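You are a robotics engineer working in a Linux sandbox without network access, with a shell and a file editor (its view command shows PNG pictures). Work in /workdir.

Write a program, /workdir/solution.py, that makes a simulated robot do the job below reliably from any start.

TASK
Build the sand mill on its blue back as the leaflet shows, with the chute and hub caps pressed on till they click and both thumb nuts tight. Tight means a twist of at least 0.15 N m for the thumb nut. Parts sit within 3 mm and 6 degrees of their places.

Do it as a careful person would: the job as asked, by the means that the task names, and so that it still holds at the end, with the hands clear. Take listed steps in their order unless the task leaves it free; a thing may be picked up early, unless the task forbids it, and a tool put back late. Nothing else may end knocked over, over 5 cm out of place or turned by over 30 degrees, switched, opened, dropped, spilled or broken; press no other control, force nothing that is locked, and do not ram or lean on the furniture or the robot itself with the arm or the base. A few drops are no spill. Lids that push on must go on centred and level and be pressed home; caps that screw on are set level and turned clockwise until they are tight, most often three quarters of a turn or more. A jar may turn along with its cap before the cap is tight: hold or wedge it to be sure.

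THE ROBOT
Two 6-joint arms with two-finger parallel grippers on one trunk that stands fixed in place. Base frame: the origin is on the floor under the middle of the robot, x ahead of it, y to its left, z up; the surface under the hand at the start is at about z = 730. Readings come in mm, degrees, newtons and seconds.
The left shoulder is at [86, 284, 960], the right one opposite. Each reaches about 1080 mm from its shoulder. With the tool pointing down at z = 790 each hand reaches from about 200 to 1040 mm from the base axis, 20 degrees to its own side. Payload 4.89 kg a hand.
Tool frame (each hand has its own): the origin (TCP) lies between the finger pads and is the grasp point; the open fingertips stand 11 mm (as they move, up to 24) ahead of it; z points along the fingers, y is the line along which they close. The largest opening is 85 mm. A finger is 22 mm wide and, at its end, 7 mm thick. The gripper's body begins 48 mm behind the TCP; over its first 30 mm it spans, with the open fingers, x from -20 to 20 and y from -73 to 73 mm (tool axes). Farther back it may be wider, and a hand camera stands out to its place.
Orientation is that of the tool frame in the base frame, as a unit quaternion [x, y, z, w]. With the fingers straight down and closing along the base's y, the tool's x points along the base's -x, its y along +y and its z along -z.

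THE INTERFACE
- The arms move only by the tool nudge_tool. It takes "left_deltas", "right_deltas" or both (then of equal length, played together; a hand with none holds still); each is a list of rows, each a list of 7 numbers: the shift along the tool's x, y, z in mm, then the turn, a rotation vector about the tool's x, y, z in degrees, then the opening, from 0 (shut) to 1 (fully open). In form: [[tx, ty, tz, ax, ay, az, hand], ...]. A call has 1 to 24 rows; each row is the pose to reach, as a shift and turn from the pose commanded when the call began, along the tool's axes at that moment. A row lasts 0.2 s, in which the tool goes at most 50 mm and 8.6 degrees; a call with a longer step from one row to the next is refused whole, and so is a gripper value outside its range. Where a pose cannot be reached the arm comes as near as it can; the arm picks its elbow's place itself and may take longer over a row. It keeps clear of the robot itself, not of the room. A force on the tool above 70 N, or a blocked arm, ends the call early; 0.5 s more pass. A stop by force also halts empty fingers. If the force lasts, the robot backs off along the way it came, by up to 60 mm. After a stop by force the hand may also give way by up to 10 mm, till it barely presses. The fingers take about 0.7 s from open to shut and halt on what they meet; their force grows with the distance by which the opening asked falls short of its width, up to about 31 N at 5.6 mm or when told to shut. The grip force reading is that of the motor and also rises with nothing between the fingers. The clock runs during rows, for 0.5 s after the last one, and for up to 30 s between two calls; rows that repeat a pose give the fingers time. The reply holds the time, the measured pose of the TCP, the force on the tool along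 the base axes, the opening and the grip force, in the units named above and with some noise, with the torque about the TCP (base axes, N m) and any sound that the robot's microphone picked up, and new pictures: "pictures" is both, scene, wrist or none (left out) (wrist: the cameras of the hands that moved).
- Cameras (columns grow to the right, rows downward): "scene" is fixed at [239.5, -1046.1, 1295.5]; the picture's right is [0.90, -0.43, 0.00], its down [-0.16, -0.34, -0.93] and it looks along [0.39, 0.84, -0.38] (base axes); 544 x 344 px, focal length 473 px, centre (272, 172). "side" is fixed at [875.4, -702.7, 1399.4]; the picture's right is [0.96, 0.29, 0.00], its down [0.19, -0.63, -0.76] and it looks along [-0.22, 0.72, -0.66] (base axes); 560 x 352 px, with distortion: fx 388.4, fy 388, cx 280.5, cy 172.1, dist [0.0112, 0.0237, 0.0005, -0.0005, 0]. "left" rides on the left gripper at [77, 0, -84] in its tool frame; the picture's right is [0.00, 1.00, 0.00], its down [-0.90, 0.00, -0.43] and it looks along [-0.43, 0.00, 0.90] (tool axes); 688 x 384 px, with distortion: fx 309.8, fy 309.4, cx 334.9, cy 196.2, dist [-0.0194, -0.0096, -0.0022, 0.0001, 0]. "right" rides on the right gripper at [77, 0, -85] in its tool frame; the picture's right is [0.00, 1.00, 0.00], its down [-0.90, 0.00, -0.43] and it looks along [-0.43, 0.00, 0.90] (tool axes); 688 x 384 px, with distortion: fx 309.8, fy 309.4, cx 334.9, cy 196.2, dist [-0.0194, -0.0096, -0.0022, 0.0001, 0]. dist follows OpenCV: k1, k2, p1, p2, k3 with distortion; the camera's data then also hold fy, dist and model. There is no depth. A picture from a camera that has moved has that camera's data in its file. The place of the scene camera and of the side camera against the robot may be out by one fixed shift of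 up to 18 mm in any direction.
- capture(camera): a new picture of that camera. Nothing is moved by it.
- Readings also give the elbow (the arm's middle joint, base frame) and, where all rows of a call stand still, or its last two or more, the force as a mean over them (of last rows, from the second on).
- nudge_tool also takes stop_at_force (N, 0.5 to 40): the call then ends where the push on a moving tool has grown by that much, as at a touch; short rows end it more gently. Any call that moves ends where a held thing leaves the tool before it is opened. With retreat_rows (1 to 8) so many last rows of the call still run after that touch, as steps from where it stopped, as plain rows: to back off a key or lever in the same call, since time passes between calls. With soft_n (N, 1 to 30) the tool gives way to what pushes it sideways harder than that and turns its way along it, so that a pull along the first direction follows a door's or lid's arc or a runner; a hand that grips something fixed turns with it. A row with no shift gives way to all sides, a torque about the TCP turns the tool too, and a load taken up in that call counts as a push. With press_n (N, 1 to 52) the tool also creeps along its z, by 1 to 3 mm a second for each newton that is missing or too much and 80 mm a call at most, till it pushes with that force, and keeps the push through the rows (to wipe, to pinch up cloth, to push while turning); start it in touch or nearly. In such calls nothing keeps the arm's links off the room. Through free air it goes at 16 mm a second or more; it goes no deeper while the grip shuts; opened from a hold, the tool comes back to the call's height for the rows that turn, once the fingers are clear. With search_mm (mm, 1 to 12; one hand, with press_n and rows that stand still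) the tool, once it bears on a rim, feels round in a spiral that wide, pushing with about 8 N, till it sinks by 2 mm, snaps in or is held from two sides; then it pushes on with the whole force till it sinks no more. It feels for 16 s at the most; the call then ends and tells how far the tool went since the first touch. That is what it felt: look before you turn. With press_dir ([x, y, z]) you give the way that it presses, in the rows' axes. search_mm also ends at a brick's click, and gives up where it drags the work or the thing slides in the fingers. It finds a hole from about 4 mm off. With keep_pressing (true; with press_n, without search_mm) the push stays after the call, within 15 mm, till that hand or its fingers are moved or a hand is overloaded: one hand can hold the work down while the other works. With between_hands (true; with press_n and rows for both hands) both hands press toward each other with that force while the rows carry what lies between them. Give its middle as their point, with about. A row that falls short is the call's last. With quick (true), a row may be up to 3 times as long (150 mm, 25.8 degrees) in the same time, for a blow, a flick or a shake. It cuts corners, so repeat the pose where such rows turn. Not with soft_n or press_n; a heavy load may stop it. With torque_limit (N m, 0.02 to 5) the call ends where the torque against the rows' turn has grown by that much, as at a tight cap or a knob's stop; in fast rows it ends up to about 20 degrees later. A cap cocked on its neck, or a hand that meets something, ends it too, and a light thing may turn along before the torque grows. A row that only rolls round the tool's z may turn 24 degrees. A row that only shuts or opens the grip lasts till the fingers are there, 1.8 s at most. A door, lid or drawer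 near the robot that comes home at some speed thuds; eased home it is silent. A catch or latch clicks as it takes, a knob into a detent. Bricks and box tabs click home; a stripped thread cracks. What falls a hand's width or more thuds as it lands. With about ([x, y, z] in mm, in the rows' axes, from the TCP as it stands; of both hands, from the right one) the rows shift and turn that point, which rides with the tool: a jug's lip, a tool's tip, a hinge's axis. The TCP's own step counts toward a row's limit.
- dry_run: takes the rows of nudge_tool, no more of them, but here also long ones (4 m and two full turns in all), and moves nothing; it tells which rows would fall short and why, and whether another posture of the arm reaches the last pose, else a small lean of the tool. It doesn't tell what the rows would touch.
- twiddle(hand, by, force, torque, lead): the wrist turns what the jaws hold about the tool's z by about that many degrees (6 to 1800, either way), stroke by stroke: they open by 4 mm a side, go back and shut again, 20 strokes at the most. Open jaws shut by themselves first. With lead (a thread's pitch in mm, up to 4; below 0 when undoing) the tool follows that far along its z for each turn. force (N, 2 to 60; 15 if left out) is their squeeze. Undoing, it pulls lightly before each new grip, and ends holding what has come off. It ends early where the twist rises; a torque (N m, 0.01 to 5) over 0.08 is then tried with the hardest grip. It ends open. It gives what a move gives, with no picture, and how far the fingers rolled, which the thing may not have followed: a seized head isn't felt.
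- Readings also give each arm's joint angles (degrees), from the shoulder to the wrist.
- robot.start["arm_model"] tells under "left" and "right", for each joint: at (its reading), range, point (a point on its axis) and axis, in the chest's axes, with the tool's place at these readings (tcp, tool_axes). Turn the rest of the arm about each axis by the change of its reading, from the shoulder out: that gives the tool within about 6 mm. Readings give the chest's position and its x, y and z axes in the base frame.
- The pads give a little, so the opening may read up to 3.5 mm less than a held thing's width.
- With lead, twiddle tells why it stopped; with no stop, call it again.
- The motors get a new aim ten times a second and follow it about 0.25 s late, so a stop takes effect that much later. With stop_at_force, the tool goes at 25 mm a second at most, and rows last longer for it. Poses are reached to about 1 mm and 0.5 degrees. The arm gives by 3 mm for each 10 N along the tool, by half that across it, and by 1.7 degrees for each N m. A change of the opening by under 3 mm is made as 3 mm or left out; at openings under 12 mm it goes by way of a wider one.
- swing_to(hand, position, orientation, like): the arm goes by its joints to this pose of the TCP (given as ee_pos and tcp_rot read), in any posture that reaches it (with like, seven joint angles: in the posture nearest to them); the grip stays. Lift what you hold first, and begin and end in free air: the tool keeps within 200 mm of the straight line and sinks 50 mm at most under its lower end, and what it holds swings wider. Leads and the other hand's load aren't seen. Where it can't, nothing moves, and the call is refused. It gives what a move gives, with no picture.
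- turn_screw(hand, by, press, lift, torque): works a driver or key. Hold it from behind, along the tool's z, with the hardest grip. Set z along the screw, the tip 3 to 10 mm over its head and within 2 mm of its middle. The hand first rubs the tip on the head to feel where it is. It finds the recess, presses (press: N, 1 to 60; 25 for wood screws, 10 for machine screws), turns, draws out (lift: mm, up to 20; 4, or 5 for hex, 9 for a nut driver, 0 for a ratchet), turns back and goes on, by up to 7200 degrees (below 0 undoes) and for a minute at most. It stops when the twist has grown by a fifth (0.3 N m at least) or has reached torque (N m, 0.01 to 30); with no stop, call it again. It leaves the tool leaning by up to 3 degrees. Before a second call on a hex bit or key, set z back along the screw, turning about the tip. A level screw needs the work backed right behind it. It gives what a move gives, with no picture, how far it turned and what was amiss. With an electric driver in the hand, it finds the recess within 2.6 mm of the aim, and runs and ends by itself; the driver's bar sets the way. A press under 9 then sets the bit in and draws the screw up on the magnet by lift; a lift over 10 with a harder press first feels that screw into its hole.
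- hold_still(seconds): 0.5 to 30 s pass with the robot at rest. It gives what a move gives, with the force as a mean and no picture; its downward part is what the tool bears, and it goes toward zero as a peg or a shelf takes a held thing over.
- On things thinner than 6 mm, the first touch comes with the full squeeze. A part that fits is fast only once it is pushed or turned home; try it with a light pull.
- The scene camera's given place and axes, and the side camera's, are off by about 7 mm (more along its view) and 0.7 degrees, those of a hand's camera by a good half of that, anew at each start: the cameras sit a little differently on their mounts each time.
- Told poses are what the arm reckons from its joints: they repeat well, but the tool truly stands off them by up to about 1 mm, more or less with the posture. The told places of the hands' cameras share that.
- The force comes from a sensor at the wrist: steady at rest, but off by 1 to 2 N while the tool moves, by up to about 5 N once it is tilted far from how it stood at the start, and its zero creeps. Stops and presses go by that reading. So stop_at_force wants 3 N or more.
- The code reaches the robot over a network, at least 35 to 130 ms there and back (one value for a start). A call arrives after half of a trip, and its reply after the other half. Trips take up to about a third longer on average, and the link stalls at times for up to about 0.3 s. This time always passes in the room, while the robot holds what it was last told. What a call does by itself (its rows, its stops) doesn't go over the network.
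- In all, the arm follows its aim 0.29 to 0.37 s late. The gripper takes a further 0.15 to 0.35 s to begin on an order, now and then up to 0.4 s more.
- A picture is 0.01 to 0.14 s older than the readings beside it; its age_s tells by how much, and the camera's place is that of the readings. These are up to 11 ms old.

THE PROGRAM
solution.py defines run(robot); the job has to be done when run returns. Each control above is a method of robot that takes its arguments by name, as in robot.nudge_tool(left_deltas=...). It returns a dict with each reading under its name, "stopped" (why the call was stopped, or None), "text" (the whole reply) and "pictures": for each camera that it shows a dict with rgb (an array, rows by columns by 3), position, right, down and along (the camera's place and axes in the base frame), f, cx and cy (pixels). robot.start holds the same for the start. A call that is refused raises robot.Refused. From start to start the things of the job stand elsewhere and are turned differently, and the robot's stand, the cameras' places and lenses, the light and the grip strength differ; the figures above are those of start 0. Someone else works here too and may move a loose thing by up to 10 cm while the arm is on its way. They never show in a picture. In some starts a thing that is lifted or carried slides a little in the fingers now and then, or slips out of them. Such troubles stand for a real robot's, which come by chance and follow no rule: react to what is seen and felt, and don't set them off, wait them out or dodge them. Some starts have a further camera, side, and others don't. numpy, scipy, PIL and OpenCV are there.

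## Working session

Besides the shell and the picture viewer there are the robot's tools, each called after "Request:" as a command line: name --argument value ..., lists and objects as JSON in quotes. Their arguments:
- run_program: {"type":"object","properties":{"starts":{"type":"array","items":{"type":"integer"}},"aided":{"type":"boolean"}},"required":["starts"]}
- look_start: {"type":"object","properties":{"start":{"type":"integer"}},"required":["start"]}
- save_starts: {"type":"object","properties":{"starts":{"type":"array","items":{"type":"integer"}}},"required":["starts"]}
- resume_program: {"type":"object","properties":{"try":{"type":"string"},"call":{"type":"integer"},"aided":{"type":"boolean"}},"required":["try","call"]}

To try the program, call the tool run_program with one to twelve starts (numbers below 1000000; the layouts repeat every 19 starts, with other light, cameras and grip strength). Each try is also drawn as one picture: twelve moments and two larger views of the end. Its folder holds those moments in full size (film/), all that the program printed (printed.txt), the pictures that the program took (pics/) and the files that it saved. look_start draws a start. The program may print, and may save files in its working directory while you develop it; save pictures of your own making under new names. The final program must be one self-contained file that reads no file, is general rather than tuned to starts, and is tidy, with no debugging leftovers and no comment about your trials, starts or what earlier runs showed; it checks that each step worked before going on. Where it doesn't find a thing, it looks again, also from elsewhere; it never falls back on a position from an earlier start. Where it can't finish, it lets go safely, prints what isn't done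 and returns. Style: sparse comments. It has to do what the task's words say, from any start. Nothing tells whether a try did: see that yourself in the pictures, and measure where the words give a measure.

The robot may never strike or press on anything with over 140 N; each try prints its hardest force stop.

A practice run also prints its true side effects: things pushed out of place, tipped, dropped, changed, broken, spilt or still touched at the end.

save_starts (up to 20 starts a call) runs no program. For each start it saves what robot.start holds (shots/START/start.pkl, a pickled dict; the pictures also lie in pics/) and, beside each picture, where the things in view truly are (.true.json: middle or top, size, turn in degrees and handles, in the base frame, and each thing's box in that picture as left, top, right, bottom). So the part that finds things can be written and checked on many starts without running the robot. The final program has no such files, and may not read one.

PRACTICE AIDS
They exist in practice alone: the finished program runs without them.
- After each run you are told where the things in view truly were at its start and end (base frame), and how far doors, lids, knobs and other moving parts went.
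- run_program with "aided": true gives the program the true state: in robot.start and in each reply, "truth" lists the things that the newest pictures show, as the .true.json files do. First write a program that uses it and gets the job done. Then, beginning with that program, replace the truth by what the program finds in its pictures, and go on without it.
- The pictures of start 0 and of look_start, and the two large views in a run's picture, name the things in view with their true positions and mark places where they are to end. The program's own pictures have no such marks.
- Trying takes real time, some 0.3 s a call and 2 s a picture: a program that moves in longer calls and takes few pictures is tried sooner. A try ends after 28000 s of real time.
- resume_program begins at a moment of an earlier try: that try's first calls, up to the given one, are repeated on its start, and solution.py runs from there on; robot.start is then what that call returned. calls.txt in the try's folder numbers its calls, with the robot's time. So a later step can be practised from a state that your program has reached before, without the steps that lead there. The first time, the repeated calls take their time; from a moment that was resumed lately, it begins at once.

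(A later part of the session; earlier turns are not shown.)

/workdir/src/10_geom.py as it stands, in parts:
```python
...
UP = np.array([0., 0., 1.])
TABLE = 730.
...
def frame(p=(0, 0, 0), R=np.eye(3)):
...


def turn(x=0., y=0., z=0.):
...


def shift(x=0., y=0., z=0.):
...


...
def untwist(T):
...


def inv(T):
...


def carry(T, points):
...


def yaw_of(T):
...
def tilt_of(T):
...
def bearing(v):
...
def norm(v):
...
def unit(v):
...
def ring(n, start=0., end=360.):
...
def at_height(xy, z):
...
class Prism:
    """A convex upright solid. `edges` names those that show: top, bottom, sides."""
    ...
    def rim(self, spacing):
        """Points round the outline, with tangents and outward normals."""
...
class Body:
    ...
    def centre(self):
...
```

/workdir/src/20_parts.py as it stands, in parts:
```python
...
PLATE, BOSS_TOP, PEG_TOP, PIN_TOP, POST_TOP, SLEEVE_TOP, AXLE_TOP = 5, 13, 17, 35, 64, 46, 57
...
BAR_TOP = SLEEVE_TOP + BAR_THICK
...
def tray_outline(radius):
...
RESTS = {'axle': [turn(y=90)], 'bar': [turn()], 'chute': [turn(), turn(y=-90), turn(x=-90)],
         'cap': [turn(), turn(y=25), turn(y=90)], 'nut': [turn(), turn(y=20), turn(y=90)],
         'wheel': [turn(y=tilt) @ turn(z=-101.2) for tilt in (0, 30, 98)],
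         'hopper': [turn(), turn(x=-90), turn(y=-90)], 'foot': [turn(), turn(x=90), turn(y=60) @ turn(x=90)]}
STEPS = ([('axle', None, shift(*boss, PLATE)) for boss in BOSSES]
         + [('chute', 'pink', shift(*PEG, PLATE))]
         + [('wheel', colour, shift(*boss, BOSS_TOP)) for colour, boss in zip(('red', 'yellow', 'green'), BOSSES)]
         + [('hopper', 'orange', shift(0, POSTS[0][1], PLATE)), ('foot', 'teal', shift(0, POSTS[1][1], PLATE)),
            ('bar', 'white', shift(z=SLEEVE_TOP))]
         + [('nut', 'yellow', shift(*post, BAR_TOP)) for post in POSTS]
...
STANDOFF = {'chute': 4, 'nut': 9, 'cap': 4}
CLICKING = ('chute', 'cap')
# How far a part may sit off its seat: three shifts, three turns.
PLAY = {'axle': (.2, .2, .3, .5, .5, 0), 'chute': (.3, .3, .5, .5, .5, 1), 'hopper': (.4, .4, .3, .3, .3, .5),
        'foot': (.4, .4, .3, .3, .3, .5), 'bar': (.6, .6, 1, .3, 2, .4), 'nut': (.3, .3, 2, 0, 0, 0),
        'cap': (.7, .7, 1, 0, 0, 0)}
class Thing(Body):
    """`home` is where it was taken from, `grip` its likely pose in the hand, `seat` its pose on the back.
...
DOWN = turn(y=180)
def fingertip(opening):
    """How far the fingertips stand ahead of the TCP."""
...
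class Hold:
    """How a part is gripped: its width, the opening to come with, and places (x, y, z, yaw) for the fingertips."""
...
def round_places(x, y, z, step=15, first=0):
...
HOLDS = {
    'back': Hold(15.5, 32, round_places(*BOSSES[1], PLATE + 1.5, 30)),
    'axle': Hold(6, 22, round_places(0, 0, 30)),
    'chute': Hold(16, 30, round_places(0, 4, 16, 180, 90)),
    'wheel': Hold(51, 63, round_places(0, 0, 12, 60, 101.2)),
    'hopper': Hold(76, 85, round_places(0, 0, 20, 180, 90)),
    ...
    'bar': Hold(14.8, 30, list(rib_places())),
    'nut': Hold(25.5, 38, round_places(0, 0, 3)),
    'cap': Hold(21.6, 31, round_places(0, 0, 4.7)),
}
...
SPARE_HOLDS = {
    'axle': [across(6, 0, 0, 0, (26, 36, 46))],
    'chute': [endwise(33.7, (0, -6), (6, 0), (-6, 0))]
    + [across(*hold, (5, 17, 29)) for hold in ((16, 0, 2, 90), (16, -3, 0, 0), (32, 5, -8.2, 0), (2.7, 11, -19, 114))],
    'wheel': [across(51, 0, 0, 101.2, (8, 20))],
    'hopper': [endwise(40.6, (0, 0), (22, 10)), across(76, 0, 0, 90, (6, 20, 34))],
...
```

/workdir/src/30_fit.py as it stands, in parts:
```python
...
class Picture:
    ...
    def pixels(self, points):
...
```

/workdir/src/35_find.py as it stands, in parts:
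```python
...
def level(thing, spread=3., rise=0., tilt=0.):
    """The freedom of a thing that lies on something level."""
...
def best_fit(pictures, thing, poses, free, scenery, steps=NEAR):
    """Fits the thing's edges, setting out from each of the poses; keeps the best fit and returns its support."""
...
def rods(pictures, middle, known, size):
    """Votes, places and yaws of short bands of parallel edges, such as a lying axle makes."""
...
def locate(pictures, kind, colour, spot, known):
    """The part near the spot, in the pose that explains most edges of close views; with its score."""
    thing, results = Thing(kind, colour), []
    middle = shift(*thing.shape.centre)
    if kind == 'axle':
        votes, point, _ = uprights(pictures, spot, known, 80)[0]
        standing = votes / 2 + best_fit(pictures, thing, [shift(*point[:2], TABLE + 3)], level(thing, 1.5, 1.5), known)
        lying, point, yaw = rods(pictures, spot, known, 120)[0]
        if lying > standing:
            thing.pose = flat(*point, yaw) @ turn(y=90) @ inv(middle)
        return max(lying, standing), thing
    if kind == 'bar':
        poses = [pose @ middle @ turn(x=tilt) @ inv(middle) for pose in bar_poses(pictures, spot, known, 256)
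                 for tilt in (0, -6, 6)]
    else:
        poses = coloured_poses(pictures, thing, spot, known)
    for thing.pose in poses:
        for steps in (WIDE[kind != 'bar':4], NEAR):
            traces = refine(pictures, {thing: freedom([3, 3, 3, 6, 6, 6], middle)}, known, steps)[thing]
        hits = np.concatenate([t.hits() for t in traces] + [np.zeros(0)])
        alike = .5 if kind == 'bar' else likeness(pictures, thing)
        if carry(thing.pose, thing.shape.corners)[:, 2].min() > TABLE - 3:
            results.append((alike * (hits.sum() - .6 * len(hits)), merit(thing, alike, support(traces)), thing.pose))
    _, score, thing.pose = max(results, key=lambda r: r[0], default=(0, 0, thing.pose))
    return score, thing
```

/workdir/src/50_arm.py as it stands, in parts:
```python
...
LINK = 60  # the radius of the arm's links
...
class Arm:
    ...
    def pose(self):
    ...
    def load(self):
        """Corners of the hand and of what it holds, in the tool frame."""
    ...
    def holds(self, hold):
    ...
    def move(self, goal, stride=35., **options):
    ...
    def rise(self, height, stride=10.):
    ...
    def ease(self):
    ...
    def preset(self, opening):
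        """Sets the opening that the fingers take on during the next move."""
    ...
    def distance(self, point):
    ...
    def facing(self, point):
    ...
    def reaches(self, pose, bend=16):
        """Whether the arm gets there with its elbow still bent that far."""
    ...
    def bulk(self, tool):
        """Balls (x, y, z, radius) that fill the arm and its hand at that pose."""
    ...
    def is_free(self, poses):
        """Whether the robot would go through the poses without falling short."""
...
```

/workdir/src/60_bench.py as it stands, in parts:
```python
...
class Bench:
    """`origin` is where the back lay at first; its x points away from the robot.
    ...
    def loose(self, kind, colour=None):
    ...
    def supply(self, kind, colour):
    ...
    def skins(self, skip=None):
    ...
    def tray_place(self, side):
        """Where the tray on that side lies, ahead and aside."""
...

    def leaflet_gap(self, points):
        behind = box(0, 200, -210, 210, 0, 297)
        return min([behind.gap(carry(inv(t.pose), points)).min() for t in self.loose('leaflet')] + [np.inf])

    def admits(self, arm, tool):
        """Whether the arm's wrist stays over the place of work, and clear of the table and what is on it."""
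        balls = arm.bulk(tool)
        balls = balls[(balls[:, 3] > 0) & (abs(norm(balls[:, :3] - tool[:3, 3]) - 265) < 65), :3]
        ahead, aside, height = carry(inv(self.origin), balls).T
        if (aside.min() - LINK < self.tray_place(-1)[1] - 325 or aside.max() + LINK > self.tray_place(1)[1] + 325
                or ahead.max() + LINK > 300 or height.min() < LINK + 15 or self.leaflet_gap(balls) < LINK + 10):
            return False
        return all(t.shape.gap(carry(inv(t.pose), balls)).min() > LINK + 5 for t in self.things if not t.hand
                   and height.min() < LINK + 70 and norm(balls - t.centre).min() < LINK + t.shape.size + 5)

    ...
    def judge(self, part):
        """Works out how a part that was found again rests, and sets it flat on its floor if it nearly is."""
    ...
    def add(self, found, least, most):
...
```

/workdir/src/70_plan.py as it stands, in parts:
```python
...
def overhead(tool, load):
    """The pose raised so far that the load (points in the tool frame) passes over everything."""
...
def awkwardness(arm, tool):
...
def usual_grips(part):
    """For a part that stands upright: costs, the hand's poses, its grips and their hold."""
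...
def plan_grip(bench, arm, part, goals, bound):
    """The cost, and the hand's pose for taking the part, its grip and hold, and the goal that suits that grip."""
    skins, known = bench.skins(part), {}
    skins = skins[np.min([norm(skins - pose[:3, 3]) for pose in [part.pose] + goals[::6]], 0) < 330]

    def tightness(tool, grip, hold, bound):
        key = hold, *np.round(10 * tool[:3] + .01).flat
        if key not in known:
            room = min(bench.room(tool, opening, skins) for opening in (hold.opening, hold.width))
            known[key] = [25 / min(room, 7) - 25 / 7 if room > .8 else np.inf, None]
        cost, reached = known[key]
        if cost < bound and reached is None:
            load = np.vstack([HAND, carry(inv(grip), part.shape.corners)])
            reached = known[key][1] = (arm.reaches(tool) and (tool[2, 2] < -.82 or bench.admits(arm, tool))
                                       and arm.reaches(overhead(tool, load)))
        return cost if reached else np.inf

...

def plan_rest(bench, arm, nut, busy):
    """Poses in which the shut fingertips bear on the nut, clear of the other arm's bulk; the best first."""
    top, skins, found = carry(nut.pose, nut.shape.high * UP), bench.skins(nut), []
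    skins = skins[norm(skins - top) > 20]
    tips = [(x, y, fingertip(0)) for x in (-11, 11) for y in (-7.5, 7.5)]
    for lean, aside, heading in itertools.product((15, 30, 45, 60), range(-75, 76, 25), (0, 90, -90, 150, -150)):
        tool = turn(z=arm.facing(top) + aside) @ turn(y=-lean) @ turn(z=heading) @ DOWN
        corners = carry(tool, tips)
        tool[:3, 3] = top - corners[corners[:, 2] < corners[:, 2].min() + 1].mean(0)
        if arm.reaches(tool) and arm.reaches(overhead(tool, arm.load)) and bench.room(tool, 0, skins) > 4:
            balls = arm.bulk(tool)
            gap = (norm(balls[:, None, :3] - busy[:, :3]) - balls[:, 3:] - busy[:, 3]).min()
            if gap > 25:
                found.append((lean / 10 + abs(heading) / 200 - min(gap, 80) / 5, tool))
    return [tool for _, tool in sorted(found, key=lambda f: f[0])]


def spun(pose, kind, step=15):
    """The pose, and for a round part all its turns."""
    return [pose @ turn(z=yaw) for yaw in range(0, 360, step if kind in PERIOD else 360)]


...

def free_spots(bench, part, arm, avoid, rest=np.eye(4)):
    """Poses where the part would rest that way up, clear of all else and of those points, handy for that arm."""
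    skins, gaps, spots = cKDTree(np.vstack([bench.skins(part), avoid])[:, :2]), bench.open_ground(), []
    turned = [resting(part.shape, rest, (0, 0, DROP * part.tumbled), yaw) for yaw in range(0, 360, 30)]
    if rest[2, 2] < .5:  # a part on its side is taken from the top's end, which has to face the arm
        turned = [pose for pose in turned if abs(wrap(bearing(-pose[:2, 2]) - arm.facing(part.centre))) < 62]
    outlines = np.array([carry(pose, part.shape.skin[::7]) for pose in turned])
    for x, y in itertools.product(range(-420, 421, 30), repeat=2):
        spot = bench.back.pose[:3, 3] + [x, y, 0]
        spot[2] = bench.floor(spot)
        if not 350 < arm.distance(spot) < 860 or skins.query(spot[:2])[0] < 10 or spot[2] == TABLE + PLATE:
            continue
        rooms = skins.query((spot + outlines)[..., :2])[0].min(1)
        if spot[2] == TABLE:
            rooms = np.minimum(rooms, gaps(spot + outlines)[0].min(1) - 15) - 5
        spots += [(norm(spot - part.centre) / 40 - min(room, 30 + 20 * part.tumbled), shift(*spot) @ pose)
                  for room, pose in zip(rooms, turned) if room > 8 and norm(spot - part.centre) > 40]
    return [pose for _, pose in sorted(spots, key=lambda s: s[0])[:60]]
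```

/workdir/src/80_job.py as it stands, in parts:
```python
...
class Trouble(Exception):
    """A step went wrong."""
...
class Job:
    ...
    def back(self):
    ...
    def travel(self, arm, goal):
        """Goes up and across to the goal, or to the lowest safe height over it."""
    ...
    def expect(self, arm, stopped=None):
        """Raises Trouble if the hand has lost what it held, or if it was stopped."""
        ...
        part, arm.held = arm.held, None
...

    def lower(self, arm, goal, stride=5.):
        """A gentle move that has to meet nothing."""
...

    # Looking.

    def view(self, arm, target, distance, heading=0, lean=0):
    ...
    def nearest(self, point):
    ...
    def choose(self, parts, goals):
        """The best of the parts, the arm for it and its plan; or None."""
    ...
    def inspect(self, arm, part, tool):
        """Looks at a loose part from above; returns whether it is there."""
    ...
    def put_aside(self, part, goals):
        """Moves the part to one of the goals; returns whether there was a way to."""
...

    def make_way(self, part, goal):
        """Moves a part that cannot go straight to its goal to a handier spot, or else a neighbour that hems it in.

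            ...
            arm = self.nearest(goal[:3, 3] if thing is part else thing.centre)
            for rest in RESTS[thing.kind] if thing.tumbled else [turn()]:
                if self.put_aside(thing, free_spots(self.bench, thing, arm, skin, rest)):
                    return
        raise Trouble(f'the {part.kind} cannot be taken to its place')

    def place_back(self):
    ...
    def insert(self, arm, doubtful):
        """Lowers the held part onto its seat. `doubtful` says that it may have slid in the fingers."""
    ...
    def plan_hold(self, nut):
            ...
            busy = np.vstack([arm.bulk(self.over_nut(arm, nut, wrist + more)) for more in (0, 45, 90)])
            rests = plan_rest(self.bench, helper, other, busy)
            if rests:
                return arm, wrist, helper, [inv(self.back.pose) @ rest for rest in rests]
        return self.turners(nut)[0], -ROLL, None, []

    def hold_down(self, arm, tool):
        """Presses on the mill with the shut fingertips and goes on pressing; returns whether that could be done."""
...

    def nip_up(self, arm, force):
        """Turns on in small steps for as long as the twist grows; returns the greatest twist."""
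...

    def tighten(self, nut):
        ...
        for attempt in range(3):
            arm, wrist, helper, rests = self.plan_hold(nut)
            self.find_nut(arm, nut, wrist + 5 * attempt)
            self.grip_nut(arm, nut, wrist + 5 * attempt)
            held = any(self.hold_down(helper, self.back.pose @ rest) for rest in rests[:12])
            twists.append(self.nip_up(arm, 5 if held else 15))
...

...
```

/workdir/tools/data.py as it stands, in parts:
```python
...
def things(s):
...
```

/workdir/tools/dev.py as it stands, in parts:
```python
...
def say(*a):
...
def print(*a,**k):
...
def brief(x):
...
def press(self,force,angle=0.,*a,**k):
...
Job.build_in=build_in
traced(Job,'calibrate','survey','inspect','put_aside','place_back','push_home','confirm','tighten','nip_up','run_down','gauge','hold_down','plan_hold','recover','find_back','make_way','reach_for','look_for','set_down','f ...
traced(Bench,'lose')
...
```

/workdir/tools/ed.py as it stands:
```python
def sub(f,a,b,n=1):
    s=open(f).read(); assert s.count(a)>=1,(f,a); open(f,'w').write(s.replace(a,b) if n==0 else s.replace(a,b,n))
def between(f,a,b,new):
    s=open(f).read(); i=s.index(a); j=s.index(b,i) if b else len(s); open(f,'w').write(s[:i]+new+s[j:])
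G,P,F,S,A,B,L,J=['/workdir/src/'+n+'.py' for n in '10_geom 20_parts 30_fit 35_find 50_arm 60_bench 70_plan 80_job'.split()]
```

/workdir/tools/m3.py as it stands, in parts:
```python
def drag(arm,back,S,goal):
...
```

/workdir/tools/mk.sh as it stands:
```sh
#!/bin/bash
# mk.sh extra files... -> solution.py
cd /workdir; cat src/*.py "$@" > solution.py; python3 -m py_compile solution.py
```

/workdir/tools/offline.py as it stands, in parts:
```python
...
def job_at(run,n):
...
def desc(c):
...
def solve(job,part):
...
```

View /workdir/v/s.png

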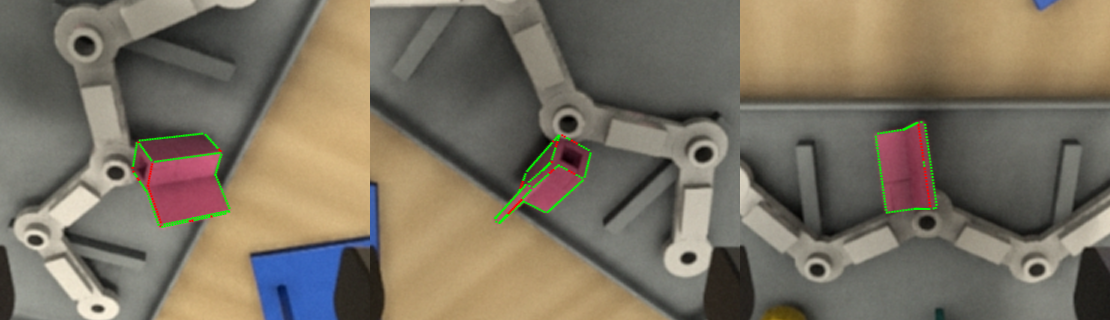

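```bash
cd /workdir && cat > /tmp/e.py <<'E'
exec(open('/workdir/tools/ed.py').read())
sub(L,"def free_spots(",'''def rests(part):
    """Ways up to set a part down; for a tumbled one at last much as it lies, but with a hold level."""
    yield from RESTS[part.kind] if part.tumbled else [turn()]
    for hold in SPARE_HOLDS[part.kind] * part.tumbled:
        line = (part.pose @ hold.places[0])[:3, 1]
        if abs(line[2]) < .55:
            yield turn(y=np.degrees(np.arcsin(line[2]))) @ turn(z=-bearing(line)) @ frame(R=part.pose[:3, :3])


def free_spots(''')
sub(J,"for rest in RESTS[thing.kind] if thing.tumbled else [turn()]:","for rest in rests(thing):")
s=open(J).read().replace("rests = plan_rest","holds = plan_rest").replace("if rests:","if holds:").replace("[inv(self.back.pose) @ rest for rest in rests]","[inv(self.back.pose) @ tool for tool in holds]").replace("arm, wrist, helper, rests = ","arm, wrist, helper, holds = ").replace("self.back.pose @ rest) for rest in rests[:12]","self.back.pose @ tool) for tool in holds[:12]"); open(J,'w').write(s)
sub(L,"""            reached = known[key][1] = (arm.reaches(tool) and (tool[2, 2] < -.82 or bench.admits(arm, tool))
                                       and arm.reaches(overhead(tool, load)))
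""","""            reached = known[key][1] = (arm.reaches(tool) and bench.admits(arm, tool)
                                       and arm.reaches(overhead(tool, load)))
""")
sub(L,"""        if not 350 < arm.distance(spot) < 860 or skins.query(spot[:2])[0] < 10 or spot[2] == TABLE + PLATE:
            continue
""","""        if (not 350 < arm.distance(spot) < 860 or not bench.within(spot, 80) or skins.query(spot[:2])[0] < 10
                or spot[2] == TABLE + PLATE):
            continue
""")
sub(L,"norm(spot - part.centre) / 40 - min","norm(spot - part.centre) / 25 - min")
sub(B,"""    def leaflet_gap(""",'''    def within(self, points, outward):
        """Whether the points lie no farther than that to the outside of the trays' middles."""
        aside = carry(inv(self.origin), points)[..., 1]
        return self.tray_place(-1)[1] - outward < aside.min() and aside.max() < self.tray_place(1)[1] + outward

    def leaflet_gap(''')
sub(B,"""        ahead, aside, height = carry(inv(self.origin), balls).T
        if (aside.min() - LINK < self.tray_place(-1)[1] - 325 or aside.max() + LINK > self.tray_place(1)[1] + 325
                or ahead.max() + LINK > 300 or height.min() < LINK + 15 or self.leaflet_gap(balls) < LINK + 10):
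""","""        ahead, _, height = carry(inv(self.origin), balls).T
        if (not self.within(balls, 325 - LINK) or ahead.max() + LINK > 300 or height.min() < LINK + 15
                or self.leaflet_gap(balls) < LINK + 10):
""")
sub(S,"standing = votes / 2 + best_fit(pictures, thing, [shift(*point[:2], TABLE + 3)], level(thing, 1.5, 1.5), known)\n        lying, point, yaw = rods(pictures, spot, known, 120)[0]\n        if lying > standing:",
 "edges = best_fit(pictures, thing, [shift(*point[:2], TABLE + 3)], level(thing, 1.5, 1.5), known)\n        standing, (lying, point, yaw) = .1 + votes / 2 + edges, rods(pictures, spot, known, 120)[0]\n        if lying > standing:")
sub(S,"return max(lying, standing), thing","return .1 + max(lying, standing), thing")
E
python3 /tmp/e.py; cat > /tmp/f.py <<'E'
import sys; sys.path.insert(0,'/workdir/tools')
from offline import *
run='027_start215'; n=len(glob.glob(f'/workdir/runs/{run}/p*.png')); job=job_at(run,n); b=job.bench
P=[load(run,k)[0] for k in (n-2,n-1,n)]
s,part=locate(P,'chute','pink',np.array([735,-111,756.]),b.scenery); b.judge(part); b.things.append(part); t=time.time()
print(solve(job,part),time.time()-t)
E
python3 /tmp/f.py; cat > /tmp/g.py <<'E'
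import sys; sys.path.insert(0,'/workdir/tools')
from offline import *
seen=set()
for d in sorted(glob.glob('/workdir/runs/0[12]*'),reverse=True):
    run=d.split('/')[-1]; lay=int(run.split('start')[1])%19
    cks=sorted(glob.glob(d+'/ck*.pkl'),key=lambda f:int(f.split('ck')[-1][:-4]))
    if lay in seen or not cks or not glob.glob(d+'/p012.pkl') or not glob.glob(d+'/first.pkl'): continue
    ck=pickle.load(open(cks[0],'rb'))
    if ck['todo']!=15: continue
    seen.add(lay); job=job_at(run,12); b=job.bench; b.things=[Thing(k,c,p) for k,c,p,h,s in ck['things']]; b.back=[t for t in b.things if t.kind=='back'][0]
    out=[]; adm=Bench.admits
    for kind,col,seat in STEPS:
        for part in b.supply(kind,col):
            r=[]
            for on in (1,0):
                Bench.admits=adm if on else (lambda s,a,t: t[2,2]<-.82 or adm(s,a,t))
                c=job.choose([part],spun(b.back.pose@seat,kind)); r.append(c and (c[0].hand[0],round(tilt_of(c[2][0]@DOWN)),round(tilt_of(c[2][3]@c[2][1]@DOWN))))
            if r[0]!=r[1] or not r[0]: out.append((kind,carry(inv(b.origin),part.centre)[:2].round().tolist(),*r))
    Bench.admits=adm; print(lay,run,out,flush=True)
E
timeout 560 python3 /tmp/g.py
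```

```text
['r w2.7 lean 21>0 to tilt 120', 'l w2.7 lean 50>70 to tilt 0', 'ok'] 36.1810839176178
9 027_start218 [('cap', [-58.0, 434.0], None, None), ('cap', [-58.0, 434.0], None, None), ('cap', [-58.0, 434.0], None, None)]
6 027_start215 [('wheel', [284.0, 352.0], ('l', 20, 20), ('l', 10, 10)), ('cap', [-69.0, 389.0], None, None), ('cap', [-69.0, 389.0], None, None), ('cap', [-69.0, 389.0], None, None)]
3 027_start212 [('cap', [-5.0, 142.0], None, None), ('cap', [-5.0, 142.0], None, None), ('cap', [-5.0, 142.0], None, None)]
2 027_start211 []
7 026_start216 []
1 026_start210 []
0 026_start209 []
13 025_start89 [('cap', [-60.0, 184.0], None, None), ('cap', [-60.0, 184.0], None, None), ('cap', [-60.0, 184.0], None, None)]
16 025_start206 []
15 025_start205 []
14 024_start90 [('cap', [31.0, 188.0], None, None), ('cap', [31.0, 188.0], None, None), ('cap', [31.0, 188.0], None, None)]
8 020_start84 []
5 020_start81 []
4 016_start61 []Traceback (most recent call last):
  File "/tmp/g.py", line 6, in <module>
    cks=sorted(glob.glob(d+'/ck*.pkl'),key=lambda f:int(f.split('ck')[-1][:-4]))
  File "/tmp/g.py", line 6, in <lambda>
    cks=sorted(glob.glob(d+'/ck*.pkl'),key=lambda f:int(f.split('ck')[-1][:-4]))
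                                                    ~~~^^^^^^^^^^^^^^^^^^^^^^^^
ValueError: invalid literal for int() with base 10: '_nuts'
```

```bash
cd /workdir && cat > /tmp/g.py <<'E'
import sys; sys.path.insert(0,'/workdir/tools')
from offline import *
seen=set()
for d in sorted(glob.glob('/workdir/runs/0[12]*'),reverse=True):
    run=d.split('/')[-1]; lay=int(run.split('start')[1])%19
    cks=sorted(glob.glob(d+'/ck[0-9]*.pkl'),key=lambda f:int(f.split('ck')[-1][:-4]))
    if lay in seen or not cks or not glob.glob(d+'/p012.pkl') or not glob.glob(d+'/first.pkl'): continue
    ck=pickle.load(open(cks[0],'rb'))
    if ck['todo']!=15: continue
    seen.add(lay); job=job_at(run,12); b=job.bench; b.things=[Thing('socket' if k=='stand' else k,c,p) for k,c,p,h,s in ck['things'] if k not in('wheel','bar','hopper','foot','chute','nut')]; b.back=[t for t in b.things if t.kind=='back'][0]
    out=[]; kind,col,seat=STEPS[-2]
    for part in b.supply(kind,col):
        c=job.choose([part],spun(b.back.pose@seat,kind)); tray=min(b.loose('tray'),key=lambda t:norm(t.centre-part.centre))
        room=c and min(b.room(c[2][0],o,b.skins(part)) for o in (31,21.6))
        if not c or room<3: out.append((carry(inv(tray.pose),part.centre).round().tolist(),round(float(min(norm(s.centre[:2]-part.centre[:2]) for s in b.loose('socket')))),c and (round(float(room),1),round(tilt_of(c[2][0]@DOWN)))))
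    print(lay,run,out,flush=True)
E
timeout 560 python3 /tmp/g.py
```

```text
9 027_start218 [([114.0, 108.0, 9.0], 43, None)]
6 027_start215 [([106.0, 118.0, 9.0], 38, None)]
3 027_start212 []
2 027_start211 []
7 026_start216 []
1 026_start210 []
0 026_start209 []
13 025_start89 [([-117.0, -20.0, 9.0], 141, None)]
16 025_start206 []
15 025_start205 []
14 024_start90 [([-116.0, -1.0, 9.0], 131, None)]
8 020_start84 []
5 020_start81 []
4 016_start61 []
```

```bash
cd /workdir && cat > /tmp/g.py <<'E'
import sys; sys.path.insert(0,'/workdir/tools')
from offline import *
ims=[]
for run in ('027_start218','027_start215','025_start89','024_start90'):
    d='/workdir/runs/'+run; cks=sorted(glob.glob(d+'/ck[0-9]*.pkl'),key=lambda f:int(f.split('ck')[-1][:-4])); ck=pickle.load(open(cks[0],'rb'))
    job=job_at(run,12); b=job.bench; b.things=[Thing('socket' if k=='stand' else k,c,p) for k,c,p,h,s in ck['things'] if k not in('wheel','bar','hopper','foot','chute','nut')]; b.back=[t for t in b.things if t.kind=='back'][0]
    kind,col,seat=STEPS[-2]
    for part in b.supply(kind,col):
        if job.choose([part],spun(b.back.pose@seat,kind)): continue
        sk=b.skins(part); r=sorted([(round(min(b.room(t,o,sk) for o in (31,21.6)),1),c,round(tilt_of(t@DOWN)),round(yaw_of(t))) for c,t,g,h in usual_grips(part)],reverse=True)[:4]
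        tray=min(b.loose('tray'),key=lambda t:norm(t.centre-part.centre)); print(run,part.centre,untwist(tray.pose),[tuple(map(float,x)) for x in r])
        tr=[t for t in things(int(run.split('start')[1])) if 'tray' in t['name']]; print([(t['centre'],t['yaw'],t.get('size')) for t in tr])
        best=None
        for f in glob.glob(d+'/p*.pkl'):
            dd=pickle.load(open(f,'rb')); cam=dd['tool']@dd['mount']; q=carry(inv(cam),part.centre)
            if q[2]>50 and abs(q[0]/q[2])<.7 and -.55<q[1]/q[2]<.1 and (best is None or norm(q)<best[0]) and any(k=='cap' and norm(p[:2,3]-part.centre[:2])<3 for k,c,p,h,s in dd['things']): best=norm(q),int(f[-7:-4])
        p,T=load(run,best[1]); X,Y=np.meshgrid(np.arange(-50,50,.25),np.arange(-50,50,.25)); c=carry(inv(tray.pose),part.centre)
        uv=p.pixels(carry(tray.pose,np.c_[X.ravel()+c[0],Y.ravel()+c[1],0*X.ravel()+14])).reshape(*X.shape,2).astype(np.float32); im=cv2.remap(np.ascontiguousarray(p.rgb[...,::-1]),uv[...,0],uv[...,1],2)
        for rad in (13,8.5):
            for pt in Prism(tray_outline(rad),0,14).rim(3)[0]: cv2.circle(im,tuple(((pt[:2]-c[:2]+50)*4).astype(int)),1,(0,0,255),-1)
        cv2.circle(im,(200,200),44,(0,255,0),1); ims.append(im)
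cv2.imwrite('/workdir/v/s.png',np.hstack(ims))
E
timeout 560 python3 /tmp/g.py
```

```text
027_start218 [659.3  481.92 739.25] [767.59 367.59 730.     0.     0.    89.99] [(0.6, 4.0, 45.0, -82.0), (0.3, 4.0, 45.0, -97.0), (0.3, 4.0, 0.0, 90.0), (0.3, 4.0, 0.0, 0.0)]
[]
027_start215 [649.81 471.26 739.25] [767.27 365.56 730.     0.     0.    89.94] [(-0.8, 4.0, 45.0, -35.0), (-1.0, 4.0, 0.0, 180.0), (-1.0, 4.0, 0.0, 45.0), (-1.1, 4.0, 10.0, 145.0)]
[]
025_start89 [894.08 144.73 739.25] [883.03 262.49 730.     0.     0.    85.7 ] [(0.1, 4.0, 45.0, 89.0), (0.1, 4.0, 0.0, 180.0), (0.1, 4.0, 0.0, 65.0), (0.0, 4.0, 10.0, 89.0)]
[]
024_start90 [843.93 145.48 739.25] [843.17 261.48 730.     0.     0.    90.08] [(0.1, 4.0, 45.0, 85.0), (-0.2, 4.0, 10.0, 85.0), (-0.2, 4.0, 10.0, -95.0), (-0.2, 4.0, 0.0, 180.0)]
[]
```

View /workdir/v/s.png

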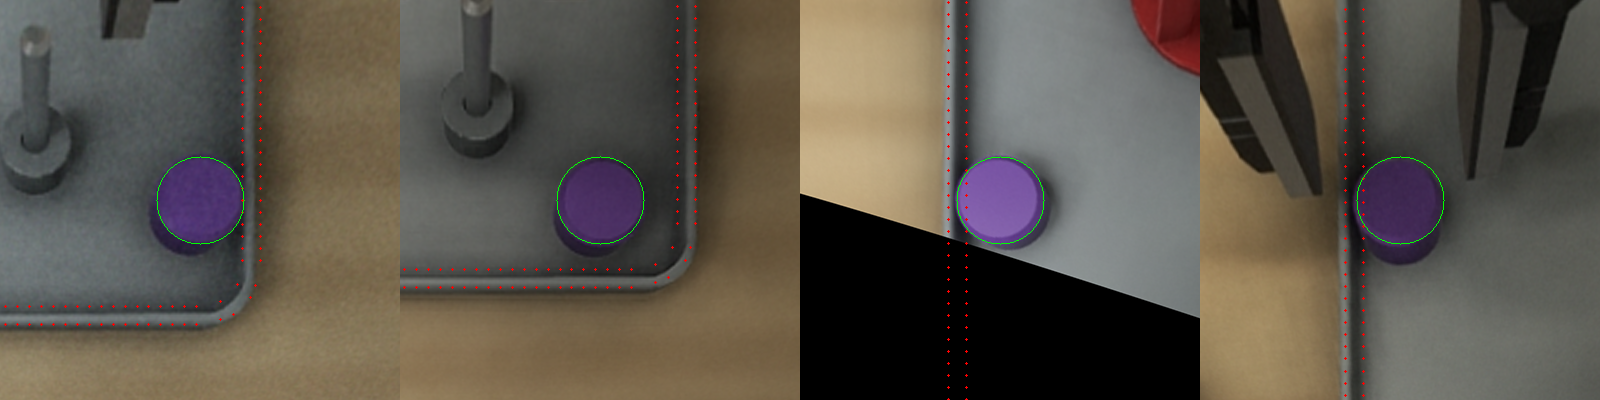

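```bash
cd /workdir && cat > /tmp/e.py <<'E'
exec(open('/workdir/tools/ed.py').read())
sub(P,"Hold(25.5, 38, round_places(0, 0, 3))","Hold(25.5, 38, round_places(0, 0, 3, 5))")
sub(P,"Hold(21.6, 31, round_places(0, 0, 4.7))","Hold(21.6, 31, round_places(0, 0, 4.7, 5))")
sub(P,"CLICKING = ('chute', 'cap')\n","CLICKING = ('chute', 'cap')\n# The parts that are too low to be gripped over a tray's rim.\nSQUAT = ('nut', 'cap')\n")
sub(L,"known[key] = [25 / min(room, 7) - 25 / 7 if room > .8 else np.inf, None]","known[key] = [25 / min(room, 7) - 25 / 7 if room > least else np.inf, None]")
sub(L,"""    skins, known = bench.skins(part), {}
""","""    skins, known, least = bench.skins(part), {}, 1.8 if part.kind in SQUAT and not part.tumbled else .8
""")
between(L,"def plan_rest(","def spun(",'''def bearing_on(bench, arm, part, leans):
    """Costs and poses in which the shut fingertips bear on the top of the part."""
    top, skins = carry(part.pose, part.shape.high * UP), bench.skins(part)
    skins = skins[(norm(skins - top) > 20) & (skins[:, 2] > TABLE + 14.2)]
    tips = [(x, y, fingertip(0)) for x in (-11, 11) for y in (-7.5, 7.5)]
    for lean, aside, heading in itertools.product(leans, range(-75, 76, 25), (0, 90, -90, 150, -150)):
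        tool = turn(z=arm.facing(top) + aside) @ turn(y=-lean) @ turn(z=heading) @ DOWN
        corners = carry(tool, tips)
        tool[:3, 3] = top - corners[corners[:, 2] < corners[:, 2].min() + 1].mean(0)
        if arm.reaches(tool) and arm.reaches(overhead(tool, arm.load)) and bench.room(tool, 0, skins) > 4:
            yield lean / 10 + abs(heading) / 200, tool


def plan_rest(bench, arm, nut, busy):
    """Poses in which the arm bears on the nut, clear of the other arm's bulk; the best first."""
    found = []
    for cost, tool in bearing_on(bench, arm, nut, (15, 30, 45, 60)):
        balls = arm.bulk(tool)
        gap = (norm(balls[:, None, :3] - busy[:, :3]) - balls[:, 3:] - busy[:, 3]).min()
        if gap > 25:
            found.append((cost - min(gap, 80) / 5, tool))
    return [tool for _, tool in sorted(found, key=lambda f: f[0])]


def plan_drag(bench, arm, part):
    """The pose for pressing on a squat part and the way along which to draw it into the open; or None."""
    skins = bench.skins(part)
    around = cKDTree(skins[:, :2])
    ways = at_height(np.vstack([length * ring(16) for length in (15, 25, 35)]), 0)
    rooms = around.query(part.centre[:2] + np.linspace(0, 1, 8)[:, None, None] * ways[:, :2])[0]
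    gains = (np.minimum(rooms[-1], 35) - rooms[0] - norm(ways) / 20) * (rooms.min(0) > np.minimum(rooms[0], 15) - .5)
    way, high = ways[gains.argmax()], skins[skins[:, 2] > TABLE + 14.2]
    tools = [(cost + awkwardness(arm, tool), shift(*2 * unit(way)) @ tool)
             for cost, tool in bearing_on(bench, arm, part, (0, 15, 30, 45))]
    for _, tool in sorted(tools, key=lambda t: t[0]) * bool(gains.max() > 3):
        end = shift(*way) @ tool
        if arm.reaches(end) and bench.room(end, 0, high) > 3 and bench.admits(arm, tool):
            return tool, way
    return None


''')
sub(J,"""    def make_way(self""",'''    def drag(self, part):
        """Draws a squat part out of a corner, pressing on its top; returns whether there was a way to."""
        arm = self.nearest(part.centre)
        plan = plan_drag(self.bench, arm, part)
        if plan and self.inspect(arm, part, plan[0]):
            plan = plan_drag(self.bench, arm, part)
            if plan and self.bear_down(arm, plan[0], 4):
                arm.move(shift(*plan[1]) @ arm.aim, 4, rest=2)
                arm.ease()
                self.expect(arm, arm.rise(20))
                part.pose = shift(*plan[1]) @ part.pose
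            return True
        return bool(plan)

    def make_way(self''')
sub(J,"""                    return
        raise Trouble(f'the {part.kind} cannot""","""                    return
            if thing is part and part.kind in SQUAT and not part.tumbled and self.drag(part):
                return
        raise Trouble(f'the {part.kind} cannot""")
between(J,"    def hold_down(","    def nip_up","")
sub(J,"""    # Looking.
""",'''    def bear_down(self, arm, tool, force, **options):
        """Presses with the shut fingertips at that pose; returns whether that could be done."""
        if not arm.is_free([overhead(tool, arm.load), tool]):
            return False
        arm.preset(0)
        self.travel(arm, tool)
        self.lower(arm, shift(z=8) @ tool)
        arm.move(shift(z=-6) @ tool, 2, stop_at_force=4)
        arm.press(force, **options)
        return True

    # Looking.
''')
sub(J,"any(self.hold_down(helper, self.back.pose @ tool) for tool in holds[:12])","any(self.bear_down(helper, self.back.pose @ tool, 10, keep_pressing=True) for tool in holds[:12])")
sub('/workdir/tools/dev.py',"'hold_down'","'bear_down','drag'")
E
python3 /tmp/e.py; cat > /tmp/g.py <<'E'
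import sys; sys.path.insert(0,'/workdir/tools')
from offline import *
for run in ('027_start218','027_start215','025_start89','024_start90'):
    d='/workdir/runs/'+run; cks=sorted(glob.glob(d+'/ck[0-9]*.pkl'),key=lambda f:int(f.split('ck')[-1][:-4])); ck=pickle.load(open(cks[0],'rb'))
    job=job_at(run,12); b=job.bench; b.things=[Thing('socket' if k=='stand' else k,c,p) for k,c,p,h,s in ck['things'] if k not in('wheel','bar','hopper','foot','chute','nut')]; b.back=[t for t in b.things if t.kind=='back'][0]
    kind,col,seat=STEPS[-2]
    for part in b.supply(kind,col):
        t=time.time(); c=job.choose([part],spun(b.back.pose@seat,kind))
        if c: print(run,desc(c),round(b.room(c[2][0],31,b.skins(part)),1),f'{time.time()-t:.1f}s'); continue
        t1=time.time(); r=job.choose([part],free_spots(b,part,job.arms[0],carry(part.pose,part.shape.skin))); t2=time.time(); p=plan_drag(b,job.arms[0],part); print(run,part.centre,r,p and (untwist(p[0]@DOWN),p[1]),f'{t1-t:.1f} {t2-t1:.1f} {time.time()-t2:.1f}s')
E
timeout 560 python3 /tmp/g.py
```

```text
027_start218 l w21.6 lean 0>0 to tilt 0 2.1 2.3s
027_start218 l w21.6 lean 0>0 to tilt 0 9.3 0.1s
027_start218 l w21.6 lean 0>0 to tilt 0 10.0 0.1s
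027_start215 l w21.6 lean 0>0 to tilt 0 10.0 0.1s
027_start215 [649.81 471.26 739.25] None None 4.2 4.5 0.4s
027_start215 l w21.6 lean 0>0 to tilt 0 4.6 0.2s
025_start89 l w21.6 lean 0>0 to tilt 0 8.4 0.1s
025_start89 [894.08 144.73 739.25] None (array([895.19, 146.4 , 769.09,  -0.  ,  -0.  , -18.27]), array([19.44, 29.1 ,  0.  ])) 3.8 4.6 0.3s
025_start89 l w21.6 lean 0>0 to tilt 0 9.9 0.1s
024_start90 l w21.6 lean 0>0 to tilt 0 10.0 0.1s
024_start90 l w21.6 lean 0>0 to tilt 0 4.3 1.0s
024_start90 [843.93 145.48 739.25] None (array([845.04, 147.14, 769.09,  -0.  ,  -0.  , -19.3 ]), array([19.44, 29.1 ,  0.  ])) 4.4 5.0 0.4s
```

```bash
cd /workdir && cat > /tmp/e.py <<'E'
exec(open('/workdir/tools/ed.py').read())
between(L,"    skins = bench.skins(part)\n    around","    tools = [(cost + awk","""    skins, half = bench.skins(part), HOLDS[part.kind].opening / 2 + 7
    around, ways = cKDTree(skins[:, :2]), at_height(np.vstack([far * ring(24) for far in (15, 25, 35, 50, 65)]), 0)
    swept = list(itertools.product(np.linspace(-11, 11, 7), np.linspace(-half, half, 13), [0]))
    swept = np.array([carry(turn(z=yaw), swept) for yaw in range(0, 180, 15)])
    rooms = around.query((part.centre + ways[:, None, None] + swept)[..., :2])[0].min(2).max(1)
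    passing = around.query((part.centre + np.linspace(0, 1, 12)[:, None, None] * ways)[..., :2])[0]
    gains = (np.minimum(rooms, 12) - norm(ways) / 20) * (passing.min(0) > np.minimum(passing[0], 15) - .5)
    way, high = ways[gains.argmax()], skins[skins[:, 2] > TABLE + 14.2]
""")
sub(L,"bool(gains.max() > 3)","bool(gains.max() > 2)")
E
python3 /tmp/e.py; timeout 560 python3 /tmp/g.py | grep None; cat > /tmp/t.py <<'E'

def build(self):
    for s in self.bench.loose('stand'): pass
    for cap in list(self.bench.loose('cap')):
        if not self.choose([cap],spun(self.back.pose@shift(0,0,BAR_TOP),'cap')):
            say('TEST',brief(cap)); r=self.drag(cap); say('dragged',r,brief(cap))
            goals=[shift(*cap.pose[:3,3])@turn(z=y) for y in range(0,360,15)]
            say(self.put_aside(cap,goals)); self.view(self.nearest(cap.centre),cap.centre,250)
    for nut in self.bench.loose('nut')[:1]:
        say('TEST',brief(nut)); r=self.drag(nut); say('dragged',r,brief(nut)); self.view(self.nearest(nut.centre),nut.centre,250)
Job.build=build
Job.place_back=lambda s:None
E
tools/mk.sh tools/dev.py /tmp/t.py
```

```text
027_start215 [649.81 471.26 739.25] None (array([651.8 , 471.  , 769.09,   0.  ,  -0.  ,   4.96]), array([64.44, -8.48,  0.  ])) 4.1 4.4 0.5s
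025_start89 [894.08 144.73 739.25] None (array([895.67, 145.95, 769.09,  -0.  ,  -0.  , -18.27]), array([19.83, 15.22,  0.  ])) 4.0 4.7 0.5s
024_start90 [843.93 145.48 739.25] None (array([844.19, 147.46, 769.09,  -0.  ,  -0.  , -19.3 ]), array([ 1.96, 14.87,  0.  ])) 4.5 5.1 0.5s
```

Request:
run_program --starts '[215,89,218,90]' --aided true

```text
start 215: the program ran to its end; ended at 128 s after 63 calls; force stops 0; side effects: none; picture: runs/028_start215/film.png
truly, at the start (base frame, mm): sand mill back middle [769.0, 95.0, 762.0], turned 109.0 degrees; cross bar middle [751.0, -143.0, 748.0], turned -85.0 degrees; steel axle middle [673.0, 441.0, 760.0], turned -90.0 degrees; red paddle wheel middle [1002.0, 478.0, 745.0], turned -88.0 degrees; steel axle middle [673.0, 391.0, 760.0], turned -90.0 degrees; yellow paddle wheel middle [854.0, 466.0, 749.0], turned 133.0 degrees; steel axle middle [673.0, 341.0, 760.0], turned -90.0 degrees; green paddle wheel middle [830.0, 384.0, 749.0], turned -15.0 degrees; sand hopper middle [842.0, -258.0, 754.0], turned -85.0 degrees; mill foot middle [771.0, -260.0, 754.0], turned -85.0 degrees; hub cap middle [649.0, 472.0, 740.0], turned -157.0 degrees; hub cap middle [774.0, 258.0, 740.0], turned -123.0 degrees; hub cap middle [727.0, 332.0, 740.0], turned 44.0 degrees; sand chute middle [711.0, -302.0, 751.0], turned -85.0 degrees; thumb nut middle [674.0, -220.0, 741.0], turned 81.0 degrees; thumb nut middle [665.0, -295.0, 741.0], turned -85.0 degrees
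truly, at the end (base frame, mm): sand mill back middle [769.0, 95.0, 762.0], turned 109.0 degrees; cross bar middle [751.0, -143.0, 748.0], turned -85.0 degrees; steel axle middle [673.0, 441.0, 760.0], turned -90.0 degrees; red paddle wheel middle [1002.0, 478.0, 745.0], turned -88.0 degrees; steel axle middle [673.0, 391.0, 760.0], turned -90.0 degrees; yellow paddle wheel middle [854.0, 466.0, 749.0], turned 133.0 degrees; steel axle middle [673.0, 341.0, 760.0], turned -90.0 degrees; green paddle wheel middle [830.0, 384.0, 749.0], turned -15.0 degrees; sand hopper middle [842.0, -258.0, 754.0], turned -85.0 degrees; mill foot middle [771.0, -260.0, 754.0], turned -85.0 degrees; hub cap middle [663.0, 472.0, 745.0], turned -113.0 degrees; hub cap middle [774.0, 258.0, 740.0], turned -123.0 degrees; hub cap middle [727.0, 332.0, 740.0], turned 44.0 degrees; sand chute middle [711.0, -302.0, 751.0], turned -85.0 degrees; thumb nut middle [674.0, -220.0, 741.0], turned 81.0 degrees; thumb nut middle [665.0, -295.0, 741.0], turned -85.0 degrees
END 15 left; t 128 real 183

start 89: the program ran to its end; ended at 172 s after 67 calls; force stops 0; side effects: none; picture: runs/028_start89/film.png
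truly, at the start (base frame, mm): sand mill back middle [950.0, -38.0, 762.0], turned -7.0 degrees; cross bar middle [868.0, -241.0, 748.0], turned -90.0 degrees; steel axle middle [796.0, 343.0, 760.0], turned -94.0 degrees; red paddle wheel middle [959.0, 198.0, 749.0], turned -88.0 degrees; steel axle middle [793.0, 293.0, 760.0], turned -94.0 degrees; yellow paddle wheel middle [955.0, 289.0, 749.0], turned 160.0 degrees; steel axle middle [789.0, 243.0, 760.0], turned -94.0 degrees; green paddle wheel middle [864.0, 262.0, 749.0], turned 22.0 degrees; sand hopper middle [924.0, -481.0, 750.0], turned -169.0 degrees; mill foot middle [878.0, -360.0, 754.0], turned -90.0 degrees; hub cap middle [809.0, 374.0, 740.0], turned 164.0 degrees; hub cap middle [796.0, 186.0, 740.0], turned -97.0 degrees; hub cap middle [894.0, 145.0, 740.0], turned 78.0 degrees; sand chute middle [815.0, -397.0, 751.0], turned -90.0 degrees; thumb nut middle [770.0, -326.0, 741.0], turned -90.0 degrees; thumb nut middle [770.0, -386.0, 741.0], turned -90.0 degrees
truly, at the end (base frame, mm): sand mill back middle [950.0, -38.0, 762.0], turned -7.0 degrees; cross bar middle [868.0, -241.0, 748.0], turned -90.0 degrees; steel axle middle [796.0, 343.0, 760.0], turned -94.0 degrees; red paddle wheel middle [959.0, 198.0, 749.0], turned -88.0 degrees; steel axle middle [793.0, 293.0, 760.0], turned -94.0 degrees; yellow paddle wheel middle [955.0, 289.0, 749.0], turned 160.0 degrees; steel axle middle [789.0, 243.0, 760.0], turned -94.0 degrees; green paddle wheel middle [864.0, 262.0, 749.0], turned 22.0 degrees; sand hopper middle [924.0, -481.0, 750.0], turned -169.0 degrees; mill foot middle [879.0, -360.0, 754.0], turned -90.0 degrees; hub cap middle [809.0, 374.0, 740.0], turned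 164.0 degrees; hub cap middle [796.0, 186.0, 740.0], turned -97.0 degrees; hub cap middle [894.0, 145.0, 740.0], turned 77.0 degrees; sand chute middle [815.0, -397.0, 751.0], turned -90.0 degrees; thumb nut middle [770.0, -326.0, 741.0], turned -90.0 degrees; thumb nut middle [769.0, -386.0, 741.0], turned -88.0 degrees
END 15 left; t 172 real 237

start 218: the program ran to its end; ended at 137 s after 65 calls; force stops 0; side effects: none; picture: runs/028_start218/film.png
truly, at the start (base frame, mm): sand mill back middle [749.0, 53.0, 762.0], turned 66.0 degrees; cross bar middle [735.0, -157.0, 748.0], turned -87.0 degrees; steel axle middle [673.0, 441.0, 760.0], turned -90.0 degrees; red paddle wheel middle [859.0, 287.0, 749.0], turned 93.0 degrees; steel axle middle [673.0, 391.0, 760.0], turned -90.0 degrees; yellow paddle wheel middle [863.0, 373.0, 749.0], turned 128.0 degrees; steel axle middle [673.0, 341.0, 760.0], turned -90.0 degrees; green paddle wheel middle [768.0, 369.0, 749.0], turned -108.0 degrees; sand hopper middle [830.0, -280.0, 754.0], turned -43.0 degrees; mill foot middle [752.0, -275.0, 754.0], turned -87.0 degrees; hub cap middle [659.0, 482.0, 740.0], turned -21.0 degrees; hub cap middle [777.0, 208.0, 736.0], turned -122.0 degrees; hub cap middle [682.0, 194.0, 736.0], turned -20.0 degrees; sand chute middle [690.0, -315.0, 751.0], turned -87.0 degrees; thumb nut middle [704.0, -232.0, 741.0], turned 82.0 degrees; thumb nut middle [645.0, -306.0, 741.0], turned -87.0 degrees
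truly, at the end (base frame, mm): sand mill back middle [749.0, 53.0, 762.0], turned 66.0 degrees; cross bar middle [735.0, -157.0, 748.0], turned -87.0 degrees; steel axle middle [673.0, 441.0, 760.0], turned -90.0 degrees; red paddle wheel middle [859.0, 287.0, 749.0], turned 93.0 degrees; steel axle middle [673.0, 391.0, 760.0], turned -90.0 degrees; yellow paddle wheel middle [863.0, 373.0, 749.0], turned 128.0 degrees; steel axle middle [673.0, 341.0, 760.0], turned -90.0 degrees; green paddle wheel middle [768.0, 369.0, 749.0], turned -108.0 degrees; sand hopper middle [830.0, -280.0, 754.0], turned -43.0 degrees; mill foot middle [752.0, -275.0, 754.0], turned -87.0 degrees; hub cap middle [660.0, 482.0, 740.0], turned -21.0 degrees; hub cap middle [777.0, 208.0, 736.0], turned -122.0 degrees; hub cap middle [682.0, 194.0, 736.0], turned -20.0 degrees; sand chute middle [690.0, -315.0, 751.0], turned -87.0 degrees; thumb nut middle [704.0, -232.0, 741.0], turned 82.0 degrees; thumb nut middle [645.0, -306.0, 741.0], turned -86.0 degrees
END 15 left; t 137 real 200

start 90: the program ran to its end; ended at 142 s after 63 calls; force stops 0; side effects: none; picture: runs/028_start90/film.png
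truly, at the start (base frame, mm): sand mill back middle [806.0, -37.0, 762.0], turned 109.0 degrees; cross bar middle [820.0, -242.0, 748.0], turned -92.0 degrees; steel axle middle [750.0, 336.0, 760.0], turned -91.0 degrees; red paddle wheel middle [919.0, 184.0, 749.0], turned -91.0 degrees; steel axle middle [750.0, 286.0, 760.0], turned -91.0 degrees; yellow paddle wheel middle [855.0, 347.0, 749.0], turned 108.0 degrees; steel axle middle [749.0, 236.0, 760.0], turned -91.0 degrees; green paddle wheel middle [929.0, 317.0, 749.0], turned 2.0 degrees; sand hopper middle [908.0, -399.0, 754.0], turned 23.0 degrees; mill foot middle [826.0, -361.0, 754.0], turned -92.0 degrees; hub cap middle [755.0, 374.0, 740.0], turned -73.0 degrees; hub cap middle [843.0, 145.0, 740.0], turned -145.0 degrees; hub cap middle [794.0, 198.0, 740.0], turned -3.0 degrees; sand chute middle [761.0, -396.0, 751.0], turned -92.0 degrees; thumb nut middle [719.0, -323.0, 741.0], turned -92.0 degrees; thumb nut middle [717.0, -383.0, 741.0], turned -92.0 degrees
truly, at the end (base frame, mm): sand mill back middle [806.0, -37.0, 762.0], turned 109.0 degrees; cross bar middle [820.0, -242.0, 748.0], turned -92.0 degrees; steel axle middle [750.0, 336.0, 760.0], turned -91.0 degrees; red paddle wheel middle [919.0, 184.0, 749.0], turned -91.0 degrees; steel axle middle [750.0, 286.0, 760.0], turned -91.0 degrees; yellow paddle wheel middle [855.0, 347.0, 749.0], turned 108.0 degrees; steel axle middle [749.0, 236.0, 760.0], turned -91.0 degrees; green paddle wheel middle [929.0, 317.0, 749.0], turned 2.0 degrees; sand hopper middle [908.0, -399.0, 754.0], turned 23.0 degrees; mill foot middle [826.0, -361.0, 754.0], turned -92.0 degrees; hub cap middle [755.0, 374.0, 740.0], turned -73.0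 degrees; hub cap middle [843.0, 145.0, 740.0], turned -146.0 degrees; hub cap middle [794.0, 198.0, 740.0], turned -3.0 degrees; sand chute middle [761.0, -396.0, 751.0], turned -92.0 degrees; thumb nut middle [719.0, -323.0, 741.0], turned -92.0 degrees; thumb nut middle [717.0, -383.0, 741.0], turned -93.0 degrees
END 15 left; t 142 real 204
```

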